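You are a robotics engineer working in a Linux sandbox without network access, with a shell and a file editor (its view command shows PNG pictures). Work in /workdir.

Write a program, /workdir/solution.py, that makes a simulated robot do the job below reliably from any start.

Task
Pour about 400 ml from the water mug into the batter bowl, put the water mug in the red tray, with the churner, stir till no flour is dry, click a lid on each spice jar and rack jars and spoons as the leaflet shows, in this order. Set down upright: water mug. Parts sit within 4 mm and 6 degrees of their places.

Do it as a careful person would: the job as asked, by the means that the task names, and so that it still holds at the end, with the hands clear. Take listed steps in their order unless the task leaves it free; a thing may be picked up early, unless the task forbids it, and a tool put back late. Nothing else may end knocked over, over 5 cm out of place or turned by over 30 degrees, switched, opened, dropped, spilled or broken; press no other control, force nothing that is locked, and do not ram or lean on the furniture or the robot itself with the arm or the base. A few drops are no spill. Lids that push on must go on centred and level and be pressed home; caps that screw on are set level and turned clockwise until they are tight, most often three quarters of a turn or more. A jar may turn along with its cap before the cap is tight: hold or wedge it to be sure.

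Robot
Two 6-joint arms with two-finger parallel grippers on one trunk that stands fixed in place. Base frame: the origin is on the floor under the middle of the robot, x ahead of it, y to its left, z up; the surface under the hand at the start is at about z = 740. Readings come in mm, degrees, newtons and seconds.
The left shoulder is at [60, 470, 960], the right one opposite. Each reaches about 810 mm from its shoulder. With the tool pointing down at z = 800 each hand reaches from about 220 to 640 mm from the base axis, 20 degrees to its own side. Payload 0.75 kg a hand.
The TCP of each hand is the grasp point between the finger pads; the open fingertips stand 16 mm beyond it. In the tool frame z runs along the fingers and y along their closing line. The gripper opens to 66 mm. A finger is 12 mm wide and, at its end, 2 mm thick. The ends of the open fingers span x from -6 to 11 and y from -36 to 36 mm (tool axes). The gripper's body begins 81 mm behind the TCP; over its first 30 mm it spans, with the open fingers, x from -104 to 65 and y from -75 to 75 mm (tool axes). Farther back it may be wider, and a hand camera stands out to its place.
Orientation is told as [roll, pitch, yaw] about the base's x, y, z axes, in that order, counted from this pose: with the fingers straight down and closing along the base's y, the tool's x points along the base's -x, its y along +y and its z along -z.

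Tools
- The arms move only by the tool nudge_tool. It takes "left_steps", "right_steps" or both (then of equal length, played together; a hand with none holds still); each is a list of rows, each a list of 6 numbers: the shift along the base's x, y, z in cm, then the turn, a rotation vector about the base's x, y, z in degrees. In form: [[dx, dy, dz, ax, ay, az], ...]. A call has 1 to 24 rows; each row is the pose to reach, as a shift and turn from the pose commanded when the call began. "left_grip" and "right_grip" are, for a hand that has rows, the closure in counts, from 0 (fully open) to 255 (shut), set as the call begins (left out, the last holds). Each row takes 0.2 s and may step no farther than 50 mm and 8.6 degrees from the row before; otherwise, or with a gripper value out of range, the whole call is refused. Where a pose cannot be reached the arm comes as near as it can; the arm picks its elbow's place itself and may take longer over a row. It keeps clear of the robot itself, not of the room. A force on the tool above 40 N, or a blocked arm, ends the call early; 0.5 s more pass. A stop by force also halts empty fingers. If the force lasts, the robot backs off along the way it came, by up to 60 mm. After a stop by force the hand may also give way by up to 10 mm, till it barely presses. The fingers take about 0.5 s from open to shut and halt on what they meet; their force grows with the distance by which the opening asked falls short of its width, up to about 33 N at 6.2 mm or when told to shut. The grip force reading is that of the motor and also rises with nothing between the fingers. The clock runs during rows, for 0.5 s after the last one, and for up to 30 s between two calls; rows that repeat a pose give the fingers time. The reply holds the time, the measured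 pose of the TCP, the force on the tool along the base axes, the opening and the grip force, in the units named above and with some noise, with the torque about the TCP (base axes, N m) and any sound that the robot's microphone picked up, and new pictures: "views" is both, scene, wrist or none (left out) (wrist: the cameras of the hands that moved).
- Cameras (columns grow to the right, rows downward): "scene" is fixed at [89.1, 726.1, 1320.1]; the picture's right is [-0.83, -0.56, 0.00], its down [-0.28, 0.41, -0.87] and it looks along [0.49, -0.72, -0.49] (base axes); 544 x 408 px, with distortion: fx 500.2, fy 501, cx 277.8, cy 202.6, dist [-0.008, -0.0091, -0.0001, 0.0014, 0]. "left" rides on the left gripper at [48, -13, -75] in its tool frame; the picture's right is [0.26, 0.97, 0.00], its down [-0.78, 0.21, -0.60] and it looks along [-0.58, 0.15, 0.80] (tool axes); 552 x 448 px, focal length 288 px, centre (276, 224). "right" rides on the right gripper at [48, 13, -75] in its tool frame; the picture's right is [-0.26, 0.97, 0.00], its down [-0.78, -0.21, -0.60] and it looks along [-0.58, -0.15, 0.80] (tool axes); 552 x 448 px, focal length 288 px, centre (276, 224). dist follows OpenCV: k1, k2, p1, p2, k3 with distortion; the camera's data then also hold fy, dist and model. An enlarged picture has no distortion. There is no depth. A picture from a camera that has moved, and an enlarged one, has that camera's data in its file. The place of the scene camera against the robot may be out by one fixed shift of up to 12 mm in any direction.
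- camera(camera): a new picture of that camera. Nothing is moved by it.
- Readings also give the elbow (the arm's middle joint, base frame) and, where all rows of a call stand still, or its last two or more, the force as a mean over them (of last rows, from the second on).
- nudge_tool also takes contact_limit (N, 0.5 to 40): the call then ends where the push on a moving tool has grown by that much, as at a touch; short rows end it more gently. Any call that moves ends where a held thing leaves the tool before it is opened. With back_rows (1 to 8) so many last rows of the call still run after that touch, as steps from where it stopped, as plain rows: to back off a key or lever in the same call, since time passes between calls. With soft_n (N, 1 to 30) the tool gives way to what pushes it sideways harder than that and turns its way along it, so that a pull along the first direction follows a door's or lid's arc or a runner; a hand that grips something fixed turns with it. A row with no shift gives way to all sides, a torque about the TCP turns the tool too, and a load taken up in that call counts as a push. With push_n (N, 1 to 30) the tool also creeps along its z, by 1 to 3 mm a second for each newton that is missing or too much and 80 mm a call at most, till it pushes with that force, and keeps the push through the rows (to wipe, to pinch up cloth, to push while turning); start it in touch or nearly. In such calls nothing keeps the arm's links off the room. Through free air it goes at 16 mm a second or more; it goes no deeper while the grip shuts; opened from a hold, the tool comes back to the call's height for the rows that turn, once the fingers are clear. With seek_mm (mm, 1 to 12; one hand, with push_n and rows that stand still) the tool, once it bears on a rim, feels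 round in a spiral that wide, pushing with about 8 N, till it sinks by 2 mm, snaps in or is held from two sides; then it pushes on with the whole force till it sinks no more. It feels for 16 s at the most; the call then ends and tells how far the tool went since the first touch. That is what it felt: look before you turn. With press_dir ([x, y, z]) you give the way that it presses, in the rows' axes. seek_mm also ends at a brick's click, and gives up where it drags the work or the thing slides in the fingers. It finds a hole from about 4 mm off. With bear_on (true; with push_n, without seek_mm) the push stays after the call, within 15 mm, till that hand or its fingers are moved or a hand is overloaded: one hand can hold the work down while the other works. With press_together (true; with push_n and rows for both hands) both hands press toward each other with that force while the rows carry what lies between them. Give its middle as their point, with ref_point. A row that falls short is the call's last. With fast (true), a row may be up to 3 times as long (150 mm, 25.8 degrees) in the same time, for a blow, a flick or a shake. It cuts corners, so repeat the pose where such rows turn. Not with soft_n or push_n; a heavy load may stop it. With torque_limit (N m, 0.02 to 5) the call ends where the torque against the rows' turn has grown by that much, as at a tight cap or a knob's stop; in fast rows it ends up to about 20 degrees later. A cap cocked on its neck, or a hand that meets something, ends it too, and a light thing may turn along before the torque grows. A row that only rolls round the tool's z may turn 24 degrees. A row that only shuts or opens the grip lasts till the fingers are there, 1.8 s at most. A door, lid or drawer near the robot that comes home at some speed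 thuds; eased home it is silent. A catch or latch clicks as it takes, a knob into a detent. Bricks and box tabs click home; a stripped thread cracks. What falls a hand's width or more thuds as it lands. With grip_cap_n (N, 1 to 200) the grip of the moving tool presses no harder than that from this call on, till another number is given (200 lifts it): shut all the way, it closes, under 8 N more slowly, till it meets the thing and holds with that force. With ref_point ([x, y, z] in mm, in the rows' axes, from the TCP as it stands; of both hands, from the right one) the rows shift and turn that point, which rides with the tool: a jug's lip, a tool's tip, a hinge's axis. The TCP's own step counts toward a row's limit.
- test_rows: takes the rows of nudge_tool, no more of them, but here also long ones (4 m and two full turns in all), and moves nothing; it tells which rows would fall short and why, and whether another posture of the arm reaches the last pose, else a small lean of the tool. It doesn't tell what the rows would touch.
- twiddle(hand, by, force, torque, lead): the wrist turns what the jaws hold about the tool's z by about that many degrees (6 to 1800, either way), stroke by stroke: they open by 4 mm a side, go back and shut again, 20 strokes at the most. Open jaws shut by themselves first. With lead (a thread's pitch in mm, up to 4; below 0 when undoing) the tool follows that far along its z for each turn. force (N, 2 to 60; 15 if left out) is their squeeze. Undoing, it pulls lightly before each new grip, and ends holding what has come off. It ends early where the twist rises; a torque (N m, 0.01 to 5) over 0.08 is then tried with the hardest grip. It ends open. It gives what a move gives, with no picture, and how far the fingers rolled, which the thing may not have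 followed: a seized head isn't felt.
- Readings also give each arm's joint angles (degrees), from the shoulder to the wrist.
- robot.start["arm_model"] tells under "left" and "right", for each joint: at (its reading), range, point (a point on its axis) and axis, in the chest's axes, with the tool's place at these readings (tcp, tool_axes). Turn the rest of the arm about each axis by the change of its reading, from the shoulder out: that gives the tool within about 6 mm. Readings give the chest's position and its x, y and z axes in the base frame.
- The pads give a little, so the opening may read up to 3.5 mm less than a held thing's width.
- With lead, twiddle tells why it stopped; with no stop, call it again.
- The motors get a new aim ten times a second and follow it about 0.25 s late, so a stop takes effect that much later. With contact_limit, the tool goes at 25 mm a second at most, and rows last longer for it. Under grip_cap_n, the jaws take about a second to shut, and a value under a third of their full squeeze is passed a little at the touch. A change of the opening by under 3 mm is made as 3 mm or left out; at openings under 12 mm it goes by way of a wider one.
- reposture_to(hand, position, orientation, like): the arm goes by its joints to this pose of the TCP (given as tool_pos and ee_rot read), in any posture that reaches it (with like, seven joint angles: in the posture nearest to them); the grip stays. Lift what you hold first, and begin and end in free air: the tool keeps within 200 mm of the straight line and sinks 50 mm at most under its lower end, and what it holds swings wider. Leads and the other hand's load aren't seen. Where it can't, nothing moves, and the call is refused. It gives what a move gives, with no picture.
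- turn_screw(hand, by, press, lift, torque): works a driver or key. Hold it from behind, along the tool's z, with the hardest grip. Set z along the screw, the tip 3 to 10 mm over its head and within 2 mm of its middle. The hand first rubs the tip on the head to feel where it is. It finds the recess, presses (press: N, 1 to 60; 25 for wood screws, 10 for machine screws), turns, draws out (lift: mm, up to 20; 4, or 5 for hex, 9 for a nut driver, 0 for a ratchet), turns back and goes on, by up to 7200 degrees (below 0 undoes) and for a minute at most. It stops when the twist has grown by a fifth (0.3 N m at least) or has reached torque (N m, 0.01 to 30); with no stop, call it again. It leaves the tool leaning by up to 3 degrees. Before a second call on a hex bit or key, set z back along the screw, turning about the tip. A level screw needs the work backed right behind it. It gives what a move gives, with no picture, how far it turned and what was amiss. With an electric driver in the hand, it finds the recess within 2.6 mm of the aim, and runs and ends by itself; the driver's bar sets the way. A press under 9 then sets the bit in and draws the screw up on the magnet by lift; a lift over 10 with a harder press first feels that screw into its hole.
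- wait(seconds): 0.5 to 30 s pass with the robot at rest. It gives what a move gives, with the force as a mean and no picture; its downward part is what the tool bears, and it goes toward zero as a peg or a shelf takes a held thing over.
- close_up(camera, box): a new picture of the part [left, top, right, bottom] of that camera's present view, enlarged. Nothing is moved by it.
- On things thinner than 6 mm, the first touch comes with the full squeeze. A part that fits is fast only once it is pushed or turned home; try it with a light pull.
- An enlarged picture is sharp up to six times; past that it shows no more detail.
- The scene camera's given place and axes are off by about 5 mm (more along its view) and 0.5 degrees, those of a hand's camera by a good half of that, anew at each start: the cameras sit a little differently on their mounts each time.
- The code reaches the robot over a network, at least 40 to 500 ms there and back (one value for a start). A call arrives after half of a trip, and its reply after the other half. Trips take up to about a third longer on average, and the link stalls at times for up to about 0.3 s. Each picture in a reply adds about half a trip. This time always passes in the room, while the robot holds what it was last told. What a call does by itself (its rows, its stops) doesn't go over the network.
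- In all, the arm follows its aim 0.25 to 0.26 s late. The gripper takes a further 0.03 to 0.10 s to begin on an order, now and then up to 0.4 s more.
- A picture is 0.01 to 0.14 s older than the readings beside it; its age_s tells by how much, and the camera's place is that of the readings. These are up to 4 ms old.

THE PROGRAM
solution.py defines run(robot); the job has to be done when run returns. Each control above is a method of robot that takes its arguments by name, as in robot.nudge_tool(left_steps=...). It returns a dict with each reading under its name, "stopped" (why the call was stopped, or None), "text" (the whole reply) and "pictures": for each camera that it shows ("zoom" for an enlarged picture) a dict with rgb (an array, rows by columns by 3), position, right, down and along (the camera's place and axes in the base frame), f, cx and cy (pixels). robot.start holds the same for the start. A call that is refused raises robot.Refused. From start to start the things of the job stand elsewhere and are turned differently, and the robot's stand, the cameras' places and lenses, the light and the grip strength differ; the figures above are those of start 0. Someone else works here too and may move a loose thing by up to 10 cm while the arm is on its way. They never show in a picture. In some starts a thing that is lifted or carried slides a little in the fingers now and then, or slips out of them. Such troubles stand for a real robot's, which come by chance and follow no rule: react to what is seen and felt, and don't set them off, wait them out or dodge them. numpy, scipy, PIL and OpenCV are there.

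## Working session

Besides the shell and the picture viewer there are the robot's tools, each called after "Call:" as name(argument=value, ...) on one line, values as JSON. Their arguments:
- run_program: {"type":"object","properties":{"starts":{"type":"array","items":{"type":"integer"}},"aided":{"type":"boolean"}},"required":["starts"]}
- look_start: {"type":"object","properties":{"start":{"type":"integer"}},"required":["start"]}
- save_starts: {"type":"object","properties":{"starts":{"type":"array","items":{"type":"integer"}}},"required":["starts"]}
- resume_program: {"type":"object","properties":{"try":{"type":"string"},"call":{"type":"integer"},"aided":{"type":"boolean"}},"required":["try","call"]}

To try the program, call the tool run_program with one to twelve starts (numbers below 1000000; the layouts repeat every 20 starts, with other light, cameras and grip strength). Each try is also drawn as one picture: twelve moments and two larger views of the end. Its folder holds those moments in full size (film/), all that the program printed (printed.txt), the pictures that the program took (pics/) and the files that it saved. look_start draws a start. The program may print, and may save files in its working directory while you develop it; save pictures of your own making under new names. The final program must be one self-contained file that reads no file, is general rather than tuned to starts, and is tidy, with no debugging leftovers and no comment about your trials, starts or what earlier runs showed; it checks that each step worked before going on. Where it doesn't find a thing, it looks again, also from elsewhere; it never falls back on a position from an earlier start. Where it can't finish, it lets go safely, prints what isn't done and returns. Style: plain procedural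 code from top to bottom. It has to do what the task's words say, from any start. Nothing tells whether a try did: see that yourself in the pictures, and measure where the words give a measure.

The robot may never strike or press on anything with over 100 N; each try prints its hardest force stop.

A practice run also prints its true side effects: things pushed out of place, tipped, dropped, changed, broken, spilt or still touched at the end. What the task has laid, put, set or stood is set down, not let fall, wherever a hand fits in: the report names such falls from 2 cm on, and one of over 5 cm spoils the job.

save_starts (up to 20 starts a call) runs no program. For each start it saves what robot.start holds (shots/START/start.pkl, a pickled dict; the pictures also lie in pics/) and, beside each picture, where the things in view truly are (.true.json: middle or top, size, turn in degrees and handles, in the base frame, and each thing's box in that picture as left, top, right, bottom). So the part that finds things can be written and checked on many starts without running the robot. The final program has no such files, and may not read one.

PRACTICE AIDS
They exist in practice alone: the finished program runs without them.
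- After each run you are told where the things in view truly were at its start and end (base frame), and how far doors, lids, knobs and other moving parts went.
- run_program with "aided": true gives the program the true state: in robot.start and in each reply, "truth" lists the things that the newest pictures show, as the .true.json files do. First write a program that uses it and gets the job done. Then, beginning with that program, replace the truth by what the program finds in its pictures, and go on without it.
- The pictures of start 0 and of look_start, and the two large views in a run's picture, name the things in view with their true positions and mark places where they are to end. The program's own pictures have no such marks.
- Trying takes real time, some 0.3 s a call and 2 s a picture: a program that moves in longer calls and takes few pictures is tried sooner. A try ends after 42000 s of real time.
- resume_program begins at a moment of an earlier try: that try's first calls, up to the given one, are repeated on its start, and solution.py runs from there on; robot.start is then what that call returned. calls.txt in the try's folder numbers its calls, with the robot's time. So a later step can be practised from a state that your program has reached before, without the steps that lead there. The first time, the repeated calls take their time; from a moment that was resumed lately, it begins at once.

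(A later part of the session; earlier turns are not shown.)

```bash
cd /workdir && ls && ls parts exp tools && wc parts/*.py
```

```text
dev_switch
exp
old3
old4
old5
old6
old7
parts
pics
runs
shots
solution.py
start0
tools
view
exp:
dry.py
e1.py
e10.py
e11.py
e12.py
e13.py
e14.py
e2.py
e20.py
e21.py
e3.py
e30.py
e31.py
e4.py
e5.py
e6.py
e7.py
e8.py
e9.py
kin.py
lib0.py
mot.py
mugx.py

parts:
a_head.py
b_arm.py
c_view.py
d_things.py
dbg.py
e_plan.py
f_hands.py
g_batter.py
h_spices.py
i_run.py

tools:
calib.py
ed.py
edge.py
full.py
lay.py
log.sh
mk.sh
mont.py
off.py
pnp.py
replay.py
sheet.py
t2.py
tr.py
    75    208   1752 parts/a_head.py
   271   1526  11861 parts/b_arm.py
   179   1056   8626 parts/c_view.py
   454   3277  23835 parts/d_things.py
    72    619   4846 parts/dbg.py
   312   1820  14065 parts/e_plan.py
   346   2097  15687 parts/f_hands.py
   225   1298  10245 parts/g_batter.py
   235   1280   9904 parts/h_spices.py
    68    277   2497 parts/i_run.py
  2237  13458 103318 total
```

```bash
cd /workdir && cat parts/h_spices.py
```

```text
# ---------------------------------------------------------------- the spices

LID_SEAT = CAPPED_HEIGHT - LID_HEIGHT
RACK_REACH = 730.0  # the farthest from the shoulder that a jar can be put in a hole with ease
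RACK_SHIFT, RACK_TURN = 40.0, 14.0  # the most that the rack may be drawn out of its place
RACK_GYRATION = 110.0
HOOK_PLAY = 10.0  # how far the fingertips move in a hole before they bear on its edge
SPOON_FOOT = np.array([-30.0, 0, 0])


def press(hand, forces, snaps):
    """Press down harder and harder till a snap is heard. True if it was."""
    rest = state.arms[hand].aim_q
    for force in forces:
        if state.snaps == snaps:
            bear_down(hand, force, rest)
    bear_down(hand, 0, rest)
    return state.snaps > snaps


def press_lid(jar):
    """Press a lid that rests on its jar home with the tips of the shut fingers. True if it snapped."""
    stances = stances_at(jar, site_of(jar), HOLDS['capped'])
    if not stances:
        raise Trouble('no hand reaches the %s jar' % jar.name)
    hand, (point, axes) = stances[0].hand, work_pose(stances[0])
    inspect(hand, jar, point, axes)
    tip = np.array([6.0 if axes[2, 2] > -0.999 else 0.0, 0, 16])
    point, snaps = jar.origin + CAPPED_HEIGHT * UP - axes @ tip, state.snaps
    set_gap(hand, 0)
    travel(hand, joints_for(hand, point + 30 * UP, axes))
    slide(hand, point + 6 * UP, axes, 0.6)
    settle(hand, point + 6 * UP, axes, 1.0, 2.0, tip)
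    for height in (3, 0, -1.5):
        step_to(hand, point + height * UP, axes, in_touch=True)
    snapped = press(hand, (12, 20, 27, 33), snaps)
    slide(hand, point + 40 * UP, axes)
    return snapped


def choose_lid(goal):
    """The leftmost lid that can be brought to a jar, as the jars are closed from the left."""
    for lid in sorted(things_of('lid'), key=lambda lid: -lid.origin[1]):
        if lid.status == 'known' and plan_route(lid, goal, RESTAGE_COST)[0]:
            return lid
    raise Trouble('no lid can be brought to the jar')


def close_jar(jar):
    need(jar)
    if jar.kind == 'jar':
        goal = make_site(jar.origin + LID_SEAT * UP, None, jar)
        lid = choose_lid(goal)
        put = fetch(lid, goal)
        inspect(put.hand, jar, *work_pose(put))
        check_load(put.hand, (2, 1, 4, 0, 1, 0))
        snaps = state.snaps
        if not insert(put, jar.origin + LID_SEAT * UP, 10.5):
            raise Trouble('the lid does not go on the %s jar' % jar.name)
        jar.snapped = press(put.hand, (7, 13, 18), snaps)
        jar.origin, jar.kind = at(held_pose(put.hand)[0], 0), 'capped'
        let_go(put)
        lid.status = 'used'
        loosen(jar, 3, 5)
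    if not jar.snapped:
        jar.snapped = press_lid(jar)
    if not jar.snapped:
        raise Trouble('the lid of the %s jar has not snapped on' % jar.name)


def rack_site(place, yaw=None):
    rack = the('rack')
    return make_site(to_world(rack, np.r_[place, RACK_FLOOR]), yaw, rack)


def farthest_hole(rack):
    return max((to_world(rack, np.r_[hole, 0]) for hole in HOLES.values()), key=lambda hole: apart(hole, SHOULDER['right']))


def overreach(rack):
    return max(0, apart(farthest_hole(rack), SHOULDER['right']) - RACK_REACH)


def pick_cost(spoon, angle):
    """How hard a spoon is to take after a turn about its foot. A handle toward the arm is best."""
    foot = to_world(spoon, SPOON_FOOT)
    site = make_site(foot + rot_z(angle) @ (spoon.origin - foot), yaw_of(spoon) + angle)
    costs = [stance.cost + stance.hold.cost for stance in stances_at(spoon, site, HOLDS['spoon'])]
    return min(costs + [20]) + abs(wrap(site.yaw - 180 - azimuth_to(nearer_hand(foot), foot))) / 90


def push_path(thing, line):
    """The joint path that takes the tips of the shut fingers down to a line in a thing's frame, along it and up again.

    None if there is no room for one.
    """
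    hand, tips = nearer_hand(thing.origin), to_world(thing, line)
    tips = [tips[0] + height * UP for height in (50, 30, 12)] + list(tips) + [tips[-1] + height * UP for height in (20, 50)]
    for swerve, tilt in product((0, 15, -15, 30, -30), range(10, 56, 4)):
        axes = tool_axes(azimuth_to(hand, tips[0]) + swerve, tilt)
        path = [joints_for(hand, tip - 16 * axes[:, 2], axes) for tip in tips]
        if max(map(strain, path)) < 2.5 and clearance(np.concatenate(arm_points(hand, path, 0)), known_things(thing)) > 5:
            return path


def push(thing, line):
    """Look at a thing, push it along a line in its frame, and find it again."""
    hand, path = nearer_hand(thing.origin), push_path(thing, line)
    if not path:
        raise Trouble('there is no room to push the %s' % thing.name)
    set_gap(hand, FULL_GAP)
    inspect(hand, thing, *tool_pose(hand, path[len(path) // 2]))
    path = push_path(thing, line) or path
    set_gap(hand, 0)
    travel(hand, path[0])
    thing.status = 'lost'
    follow(hand, path[1:4])
    settle(hand, *tool_pose(hand, path[3]), 2.5, 2.0)
    follow(hand, path[4:], in_touch=True)
    find_lost()
    need(thing)


def sweep(angle):
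    """The line on which a fingertip turns a spoon about its foot by this angle."""
    return [SPOON_FOOT + 66 * direction(a) + 15 * UP for a in np.linspace(-38 * np.sign(angle), angle - 19 * np.sign(angle), 9)]


def turn_within_reach(spoon):
    """Push the handle of a far spoon round, where that makes it much easier to take."""
    for _ in range(0 if spoon.support else 3):
        costs = {angle: pick_cost(spoon, angle) + 3 for angle in (-70, -50, -30, 30, 50, 70) if push_path(spoon, sweep(angle))}
        as_it_lies = pick_cost(spoon, 0)
        if not costs or as_it_lies < min(*costs.values(), 20):
            return
        push(spoon, sweep(min(costs, key=costs.get)))


def move_away(thing):
    """Put a thing that is in the way on a free site."""
    if thing.kind == 'spoon':
        turn_within_reach(thing)
    picks = stances_at(thing, site_of(thing), HOLDS[thing.kind])
    moves = [best_move(thing, picks[:10], site) for site in free_sites(thing, ['right'])[:15]]
    _, pick, put = min(moves, key=lambda move: move[0], default=(0, None, None))
    if not pick:
        raise Trouble('the %s cannot be moved out of the way' % thing.name)
    pick_up(thing, pick)
    set_down(put)


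def drawn(rack, hole, pull):
    """The rack as it comes to lie when a hole is drawn along. It turns the more, the farther that is from its middle."""
    lever = rack.axes @ np.r_[hole, 0]
    spin = rot_z(np.degrees(np.cross(lever, pull)[2] / (RACK_GYRATION ** 2 + lever @ lever)))
    return posed(rack, rack.origin + lever + pull - spin @ lever, spin @ rack.axes)


def best_pull(rack):
    """The front hole and the pull on it that bring all holes within reach, or as near to that as the rack may be moved."""
    toward = direction(azimuth_to('right', farthest_hole(rack)) + 180)
    fixed = [thing for thing in known_things(rack) if thing.kind in ('bowl', 'tray', 'churner')]
    choices = [(overreach(rack) - 8, None, None)]
    for name, distance in product(SPICES[3:], range(6, 60, 2)):
        goal = drawn(rack, HOLES[name], distance * toward)
        turned = abs(wrap(yaw_of(goal) - yaw_of(rack.home)))
        if apart(goal.origin, rack.home.origin) < RACK_SHIFT and turned < RACK_TURN \
                and clearance(to_world(goal, bulk_points(rack)), fixed) > 0:
            choices.append((overreach(goal) + turned / 5 + distance / 20, HOLES[name], distance * toward))
    return min(choices, key=lambda choice: choice[0])[1:]


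def draw_rack_near():
    """If a hole is too far off, hook the fingertips into the front row and draw the rack a little toward the right arm."""
    rack = the('rack')
    need(rack)
    for _ in range(2):
        hole, pull = best_pull(rack)
        if hole is None:
            return
        goal, way = drawn(rack, hole, pull), unit(pull) @ rack.axes
        line = [np.r_[hole, RACK_FLOOR + 5 - 2 * t] + (t * (length(pull) + HOOK_PLAY) - 8) * way for t in np.linspace(0, 1, 12)]
        wrist = to_world(rack, line[-1] + 80 * way)
        for thing in sorted(known_things(), key=lambda thing: apart(thing.origin, wrist)):
            if thing.kind in ('capped', 'spoon') and not thing.support:
                in_front = side_distance(goal, to_world(thing, bulk_points(thing))).min() < 12
                if in_front or (apart(thing.origin, wrist) < 130 and not push_path(rack, line)):
                    move_away(thing)
        push(rack, line)


def rack_jar(jar):
    rack = the('rack')
    need(jar, rack)
    if jar.kind != 'capped' or not jar.snapped:
        raise Trouble('the %s jar is not closed' % jar.name)
    if jar.support is rack and apart(jar.origin, rack_site(HOLES[jar.name]).origin) < 5:
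        return
    put = fetch(jar, rack_site(HOLES[jar.name]))
    inspect(put.hand, rack, *work_pose(put))
    check_load(put.hand, (0, 0, 4, 0, 0, 0))
    put.site = rack_site(HOLES[jar.name])
    if not insert(put, put.site.origin, RACK_TOP - RACK_FLOOR):
        lose(rack)
    let_go(put, 54)
    inspect(put.hand, jar, *work_pose(put))
    if apart(jar.origin, put.site.origin) > 5:
        raise Trouble('the %s jar does not stand in its hole' % jar.name)


def slot_site(slot):
    return rack_site(slot, yaw_of(the('rack')) - 90)


def lies_in(spoon, slot):
    goal = slot_site(slot)
    return spoon.support is the('rack') and apart(spoon.origin, goal.origin) < 2.8 and abs(wrap(yaw_of(spoon) - goal.yaw)) < 4


def rack_spoon(spoon, slot):
    rack = the('rack')
    need(spoon, rack)
    if lies_in(spoon, slot):
        return
    turn_within_reach(spoon)
    put = fetch(spoon, slot_site(slot))
    inspect(put.hand, rack, *work_pose(put))
    put.site = slot_site(slot)
    put.yaw = put.site.yaw
    set_down(put)
    inspect(put.hand, spoon, *work_pose(put))
    if not lies_in(spoon, slot):
        raise Trouble('%s is off the middle of its slot' % spoon.name)
```

```bash
cd /workdir && cat parts/a_head.py parts/i_run.py parts/dbg.py exp/dry.py tools/mk.sh; cat /tmp/b.py; cat tools/full.py
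```

```text
"""Pour, stir, close the spice jars and fill the rack.

Lengths are in mm and angles in degrees, in the robot's base frame.
"""
from itertools import islice, product
from types import SimpleNamespace as Record

import cv2
import numpy as np
from scipy.spatial.transform import Rotation

TABLE = 740.0
UP = np.array([0.0, 0.0, 1.0])

state = Record()


class Trouble(Exception):
    """A step did not work out."""


# ---------------------------------------------------------------- geometry

def rot_z(angle):
    c, s = np.cos(np.radians(angle)), np.sin(np.radians(angle))
    return np.array([[c, -s, 0], [s, c, 0], [0, 0, 1]])


def rot_y(angle):
    c, s = np.cos(np.radians(angle)), np.sin(np.radians(angle))
    return np.array([[c, 0, s], [0, 1, 0], [-s, 0, c]])


def turn(vector):
    return Rotation.from_rotvec(vector, degrees=True).as_matrix()


def turn_vector(matrix):
    return Rotation.from_matrix(matrix).as_rotvec(degrees=True)


def heading(vector):
    return np.degrees(np.arctan2(vector[1], vector[0]))


def direction(angle):
    return rot_z(angle)[:, 0]


def wrap(angle, period=360):
    return (angle + period / 2) % period - period / 2


def length(vector):
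    return np.linalg.norm(vector, axis=-1)


def unit(vector):
    return vector / np.maximum(length(vector), 1e-9)[..., None]


def at(place, height):
    """The point this high above the table over a place."""
    return np.array([place[0], place[1], TABLE + height])


def apart(a, b):
    return float(np.hypot(a[0] - b[0], a[1] - b[1]))


def slopes(function, x, step):
    """A function's value and its Jacobian by finite differences."""
    value = function(x)
    return value, np.array([(function(x + d) - value) / step for d in np.eye(len(x)) * step]).T


# ------------------------------------------------------------------ the job

def need(*things):
    for thing in things:
        if thing.status != 'known':
            raise Trouble('the %s has not been found' % thing.name)


def recover():
    """After trouble: back off, find what is lost and empty the hands."""
    for hand, arm in state.arms.items():
        if arm.load and not holding(hand):
            arm.load.origin = at(held_pose(hand)[0], 0)
            arm.load.status, arm.load = 'lost', None
        point, axes = tool_pose(hand)
        if point[2] < TABLE + (260 if arm.load else 180):
            if not arm.load and arm.gap < 10:
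                set_gap(hand, 25)
            swing(hand, raised(hand, arm.q, point[2] - TABLE + 45), 0.5)
        if arm.load and arm.load.kind in ('mug', 'churner'):
            put_aside(hand)
    find_lost()
    for hand, arm in state.arms.items():
        if arm.load:
            put_aside(hand)


def attempt(what, tries, step, *things):
    """Work at a step till it holds. True if it does."""
    for _ in range(tries):
        try:
            if state.troubled:
                recover()
                state.troubled = False
            step(*things)
            return True
        except Trouble as trouble:
            print('While trying to %s: %s.' % (what, trouble))
            state.troubled = True
    state.undone.append(what)
    return False


def withdraw():
    for hand in SIDE:
        park(hand)


def run(robot):
    state.leaflet, state.water, state.pours, state.troubled, state.undone = None, None, 0, False, []
    start_arms(robot)
    list_things()
    if attempt('find the things', 2, survey):
        attempt('pour the water', 5, pour)
        if state.pours:
            attempt('put the mug in the tray', 4, mug_to_tray)
        attempt('stir the batter', 5, stir)
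        jars = [the(name) for name in SPICES]
        for jar in sorted(jars, key=lambda jar: -jar.origin[1]):
            attempt('close the %s jar' % jar.name, 5, close_jar, jar)
        attempt('draw the rack near', 4, draw_rack_near)
        for jar in jars:
            attempt('rack the %s jar' % jar.name, 5, rack_jar, jar)
        for spoon, slot in zip(sorted(things_of('spoon'), key=lambda spoon: spoon.origin[0]), SLOTS):
            attempt('rack %s' % spoon.name, 6, rack_spoon, spoon, slot)
    attempt('take the hands away', 3, withdraw)
    print('Not done: %s.' % '; '.join(state.undone) if state.undone else 'All done.')


# ---- development harness
import pickle, time, traceback, os, sys
np.set_printoptions(precision=1, suppress=True, linewidth=200)
LOG = []
DBG = open('dbg.txt', 'w', buffering=1) if os.getcwd().startswith('/workdir/runs') else sys.stdout
def D(*a): print('[%d]' % getattr(getattr(state, 'robot', None), 'n', 0), *['%.1f' % x if isinstance(x, (float, np.floating)) else x for x in a], file=DBG)
class Proxy:
    def __init__(s, r, n=0): s._r = r; s.start = r.start; s.Refused = r.Refused; s.n = n; s.truth = []; s.last = None; s.t = 0
    def __getattr__(s, name):
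        f = getattr(s._r, name)
        def g(**k):
            try: r = f(**k)
            except s.Refused as e: s.n += 1; D('REFUSED', name, str(e)[:200]); LOG.append((name, k, None)); raise
            s.n += 1; d = dict(r); s.t = r.get('t', s.t)
            if 'left_tool_pos' in r: s.last = r
            if r.get('truth') and d.get('pictures'): s.truth = r['truth']
            if d.get('pictures'):
                d['pictures'] = {c: dict(p, rgb=cv2.imencode('.png', np.ascontiguousarray(p['rgb']))[1]) for c, p in d['pictures'].items()}
            extra = [l for l in r['text'].split('\n') if not l.startswith(('t:', 'left_', 'right_', 'chest', 'picture', 'truth', 'left joints', 'right joints', 'stops so far')) and l.strip()]
            if extra and name != 'camera' and name != 'close_up': D('TEXT', ' / '.join(extra)[:300])
            LOG.append((name, k, d)); return r
        return g
def dump(): pickle.dump((dict(state.robot.start), LOG), open('log.pkl', 'wb'))
def checkpoint(tag):
    d = {k: v for k, v in vars(state).items() if k not in ('robot',)}
    pickle.dump((state.robot.n, d), open('ck_%d.pkl' % state.robot.n, 'wb'))
def restore(robot, path):
    n, d = pickle.load(open('/workdir/runs/' + path + '.pkl', 'rb')); vars(state).update(d); state.robot = Proxy(robot, n)
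def F(h): return np.array(state.robot.last[h + '_wrist_force'])
def S(s): return '%s tilt%d sw%d c%.1f r%d' % (s.hand[0], np.degrees(np.arccos(-s.hold.axes[2, 2])) + .5, wrap(forward(work_pose(s)[1]) - azimuth_to(s.hand, s.site.origin)), s.cost, apart(s.site.origin, SHOULDER[s.hand]))
def TR(thing):
    w = {'capped': thing.name, 'jar': thing.name}.get(thing.kind, thing.kind); T = [t for t in state.robot.truth if w in t['name'] and 'centre' in t]
    if not T: return ''
    t = min(T, key=lambda t: apart(t['centre'], thing.origin)); return 'TRUE %s yaw %s tilt %s z %s' % (t['centre'], t['yaw'], t.get('tilt'), t.get('foot_top_z'))
def hook(name, before=None, after=None):
    f = globals()[name]
    def g(*a, **k):
        pre = before(*a, **k) if before else None
        r = f(*a, **k)
        if after: after(pre, r, *a, **k)
        return r
    globals()[name] = g
def rel(s, o): p, a = held_pose(s.hand); return np.r_[(p - o) @ rot_z(s.yaw), np.degrees(a[:2, 2] @ rot_z(s.yaw)[:2, :2])]
_sight = sight
def sight(view, thing, spread, reaches=(8, 4, 2.5), *a):
    fit = _sight(view, thing, spread, reaches, *a)
    if reaches[0] > 8: D('  sight', thing.name, fit and 'match %.2f shown %.2f' % (fit.match, fit.shown), fit and to_local(thing, fit.origin), fit and turn_vector(thing.axes.T @ fit.axes), 'd', length(view.place - thing.origin))
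    return fit
hook('match_rim', None, lambda p, r, v, o, *a: D('  rim', r[0], r[1] - o))
hook('water_line', None, lambda p, r, v, m: D('  level', r[0], '%.3f' % r[1], water_up_to(r[0])))
hook('grip', lambda t, s: D('GRIP', t.name, S(s)), lambda p, r, t, s: D('  gap', state.arms[s.hand].gap, 'off', state.arms[s.hand].grasp.origin + s.hold.axes.T @ s.hold.point, F(s.hand)))
hook('hover', lambda s, o, h: D('PUT', state.arms[s.hand].load.name, S(s)))
hook('lower', lambda s, o, a, b: rel(s, o), lambda p, r, s, o, a, b: D('  lower', a, b, p, '->', rel(s, o), F(s.hand)))
hook('bear_down', None, lambda p, r, h, f, rest: D('  bear', f, tool_pose(h)[0][2] - TABLE, F(h), state.arms[h].gap))
hook('dry_flour', None, lambda p, r, h: D('  dry %.4f' % r))
hook('find_in', None, lambda p, r, v: D('FIND', len(v), [(t.name, t.status) for t in state.things if t.status in ('lost', 'missing')]))
hook('inspect', None, lambda p, r, h, t, *a: D('  seen', t.name, t.origin[:2], yaw_of(t), TR(t)))
hook('survey', None, lambda p, r: D('SURVEY', [(t.name, t.status) for t in state.things if t.status != 'known'], [a.errors[:6] for a in state.arms.values()]))
hook('attempt', lambda w, *a: (checkpoint(w), D('=====', w, 'sim', state.robot.t, 'cpu', time.process_time())))
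_print = print
def print(*a, **k):
    if 'file' in k: return _print(*a, **k)
    D('!!!', *a)
    if a[0].startswith(('Not', 'All')): _print(*a)
_run = run
def run(robot):
    try: main(robot)
    except Exception: D(traceback.format_exc()[-1200:]); _print('CRASH')
    D('END sim', state.robot.t, 'cpu', time.process_time()); dump()
def main(robot): _run(Proxy(robot))
# dry variant: the mug is only measured, the churner stays above the flour
SWITCH = open('/workdir/dev_switch').read()
def pour():
    D('water', water_in_mug()); s = mug_stance(); D('mug stance', S(s), s.nearer); look_at_tray()
def swirl(hand):
    follow(hand, joint_path(hand, stir_poses(hand, [(56, a, 110) for a in np.arange(0, 720, 360 / 14)]), state.arms[hand].q), in_touch=True)
_dry = dry_flour
def dry_flour(hand): _dry(hand); return 0
hook('push_path', None, lambda p, r, s, a: None)
hook('turn_within_reach', lambda s: (s.origin.copy(), yaw_of(s)), lambda p, r, s: D('  turned', s.name, p[0][:2], p[1], '->', s.origin[:2], yaw_of(s), TR(s)))
#!/bin/bash
cd /workdir; cat parts/[a-z]_*.py parts/dbg.py "$@" > solution.py; python -c "import solution"
exec(open('/workdir/tools/full.py').read())
np.set_printoptions(precision=1)
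def pick_up(t,s): o.append('move %s %s'%(t.name,S(s))); globals()['cur']=t
def set_down(s): cur.origin=s.site.origin; cur.axes=rot_z(s.yaw); o.append('to %s'%to_local(the('rack'),cur.origin)[:2].round())
def push(t,line):
    p=push_path(t,line)
    if not p: raise Trouble('no room')
    a=tool_pose('right',p[3])[1]; tl='t%d sw%d'%(np.degrees(np.arccos(-a[2,2]))+.5,wrap(forward(a)-azimuth_to('right',to_world(t,line[0]))))
    if t.kind=='rack':
        hole,pull=best_pull(t); g=drawn(t,hole,pull); o.append('drag over%.0f hole%d d%.0f %s -> over%.0f shift%.0f turn%.1f'%(overreach(t),hole[0],length(pull),tl,overreach(g),apart(g.origin,t.home.origin),wrap(yaw_of(g)-yaw_of(t.home)))); t.origin,t.axes=g.origin,g.axes
    else:
        e=heading(line[-1]-SPOON_FOOT); angle=round(e+19*np.sign(e)); foot=to_world(t,SPOON_FOOT); t.origin=foot+rot_z(angle)@(t.origin-foot); t.axes=rot_z(angle)@t.axes; o.append('>%d %s c%.1f'%(angle,tl,pick_cost(t,0)))
for L in ([int(a) for a in sys.argv[1:]] or sorted(RUNS)):
    surveyed(RUNS[L]); rack=the('rack'); t=time.time()
    o=[]
    for j in things_of('lid'): j.status='used'
    for j in things_of('jar'): j.kind='capped'
    try: draw_rack_near()
    except Trouble as e: o.append(str(e))
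    for j in things_of('capped'): j.origin=rack_site(HOLES[j.name]).origin; j.support=rack
    for sp,slot in zip(sorted(things_of('spoon'), key=lambda spoon: spoon.origin[0]), SLOTS):
        o.append('SP r%d psi%d c%.1f'%(apart(sp.origin,SHOULDER['right']),wrap(yaw_of(sp)-180-azimuth_to('right',sp.origin)),pick_cost(sp,0)))
        turn_within_reach(sp); g=slot_site(slot); pick,put=plan_route(sp,g,RESTAGE_COST)
        o.append('NONE' if not pick else ('f0 ' if pick.hold.cost>=6 and pick.hold.point[0]>0 and pick.hold.axes[0,0]<0 else '')+('' if put.site is g else 'restage'))
        sp.origin=g.origin; sp.axes=rot_z(g.yaw); sp.support=rack
    print(L,' | '.join(filter(None,o)),'%.0fs'%(time.time()-t),flush=True)
# offline helpers with all parts
exec(open('/workdir/tools/off.py').read())
for _f in sorted(glob.glob('/workdir/parts/[e-z]_*.py')): exec(compile(open(_f).read(),_f,'exec'))
def pics(run,calls,first=0):
    st,log=pickle.load(open(f'/workdir/runs/{run}/log.pkl','rb'))
    return [list(dec(p)['rgb'][...,::-1] for p in log[c-1-first][2]['pictures'].values())[0] for c in calls]
def cks(run): return sorted(int(f.split('_')[-1][:-4]) for f in glob.glob('/workdir/runs/%s/ck_*'%run))
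def ck_at(run,call): return ck(run+'/ck_%d'%max(c for c in cks(run) if c<=call))
RUNS={**{s-20:'021_start%d'%s for s in range(30,40)},**{s:'020_start%d'%s for s in (1,2,3,4,5,7,8,9)},0:'023_start40',6:'023_start46'}
def surveyed(run):
    """state right after the survey, with the present perception (cached)"""
    import os
    f='/tmp/sv_%s.pkl'%run
    if not os.path.exists(f):
        n=ck(run+'/ck_%d'%cks(run)[1]); V=list(logviews(run,range(1,n+1)).values()); T=state.things; state.things=[]; find_leaflet(V); state.things=T
        m=the('mug'); m.axes=handle_first(m,V); pickle.dump(vars(state),open(f,'wb'))
    vars(state).update(pickle.load(open(f,'rb')))
def S(s): return '%s tilt%d sw%d c%.1f r%d' % (s.hand[0], np.degrees(np.arccos(-s.hold.axes[2, 2])) + .5, wrap(forward(work_pose(s)[1]) - azimuth_to(s.hand, s.site.origin)), s.cost, apart(s.site.origin, SHOULDER[s.hand])) if s else None
```

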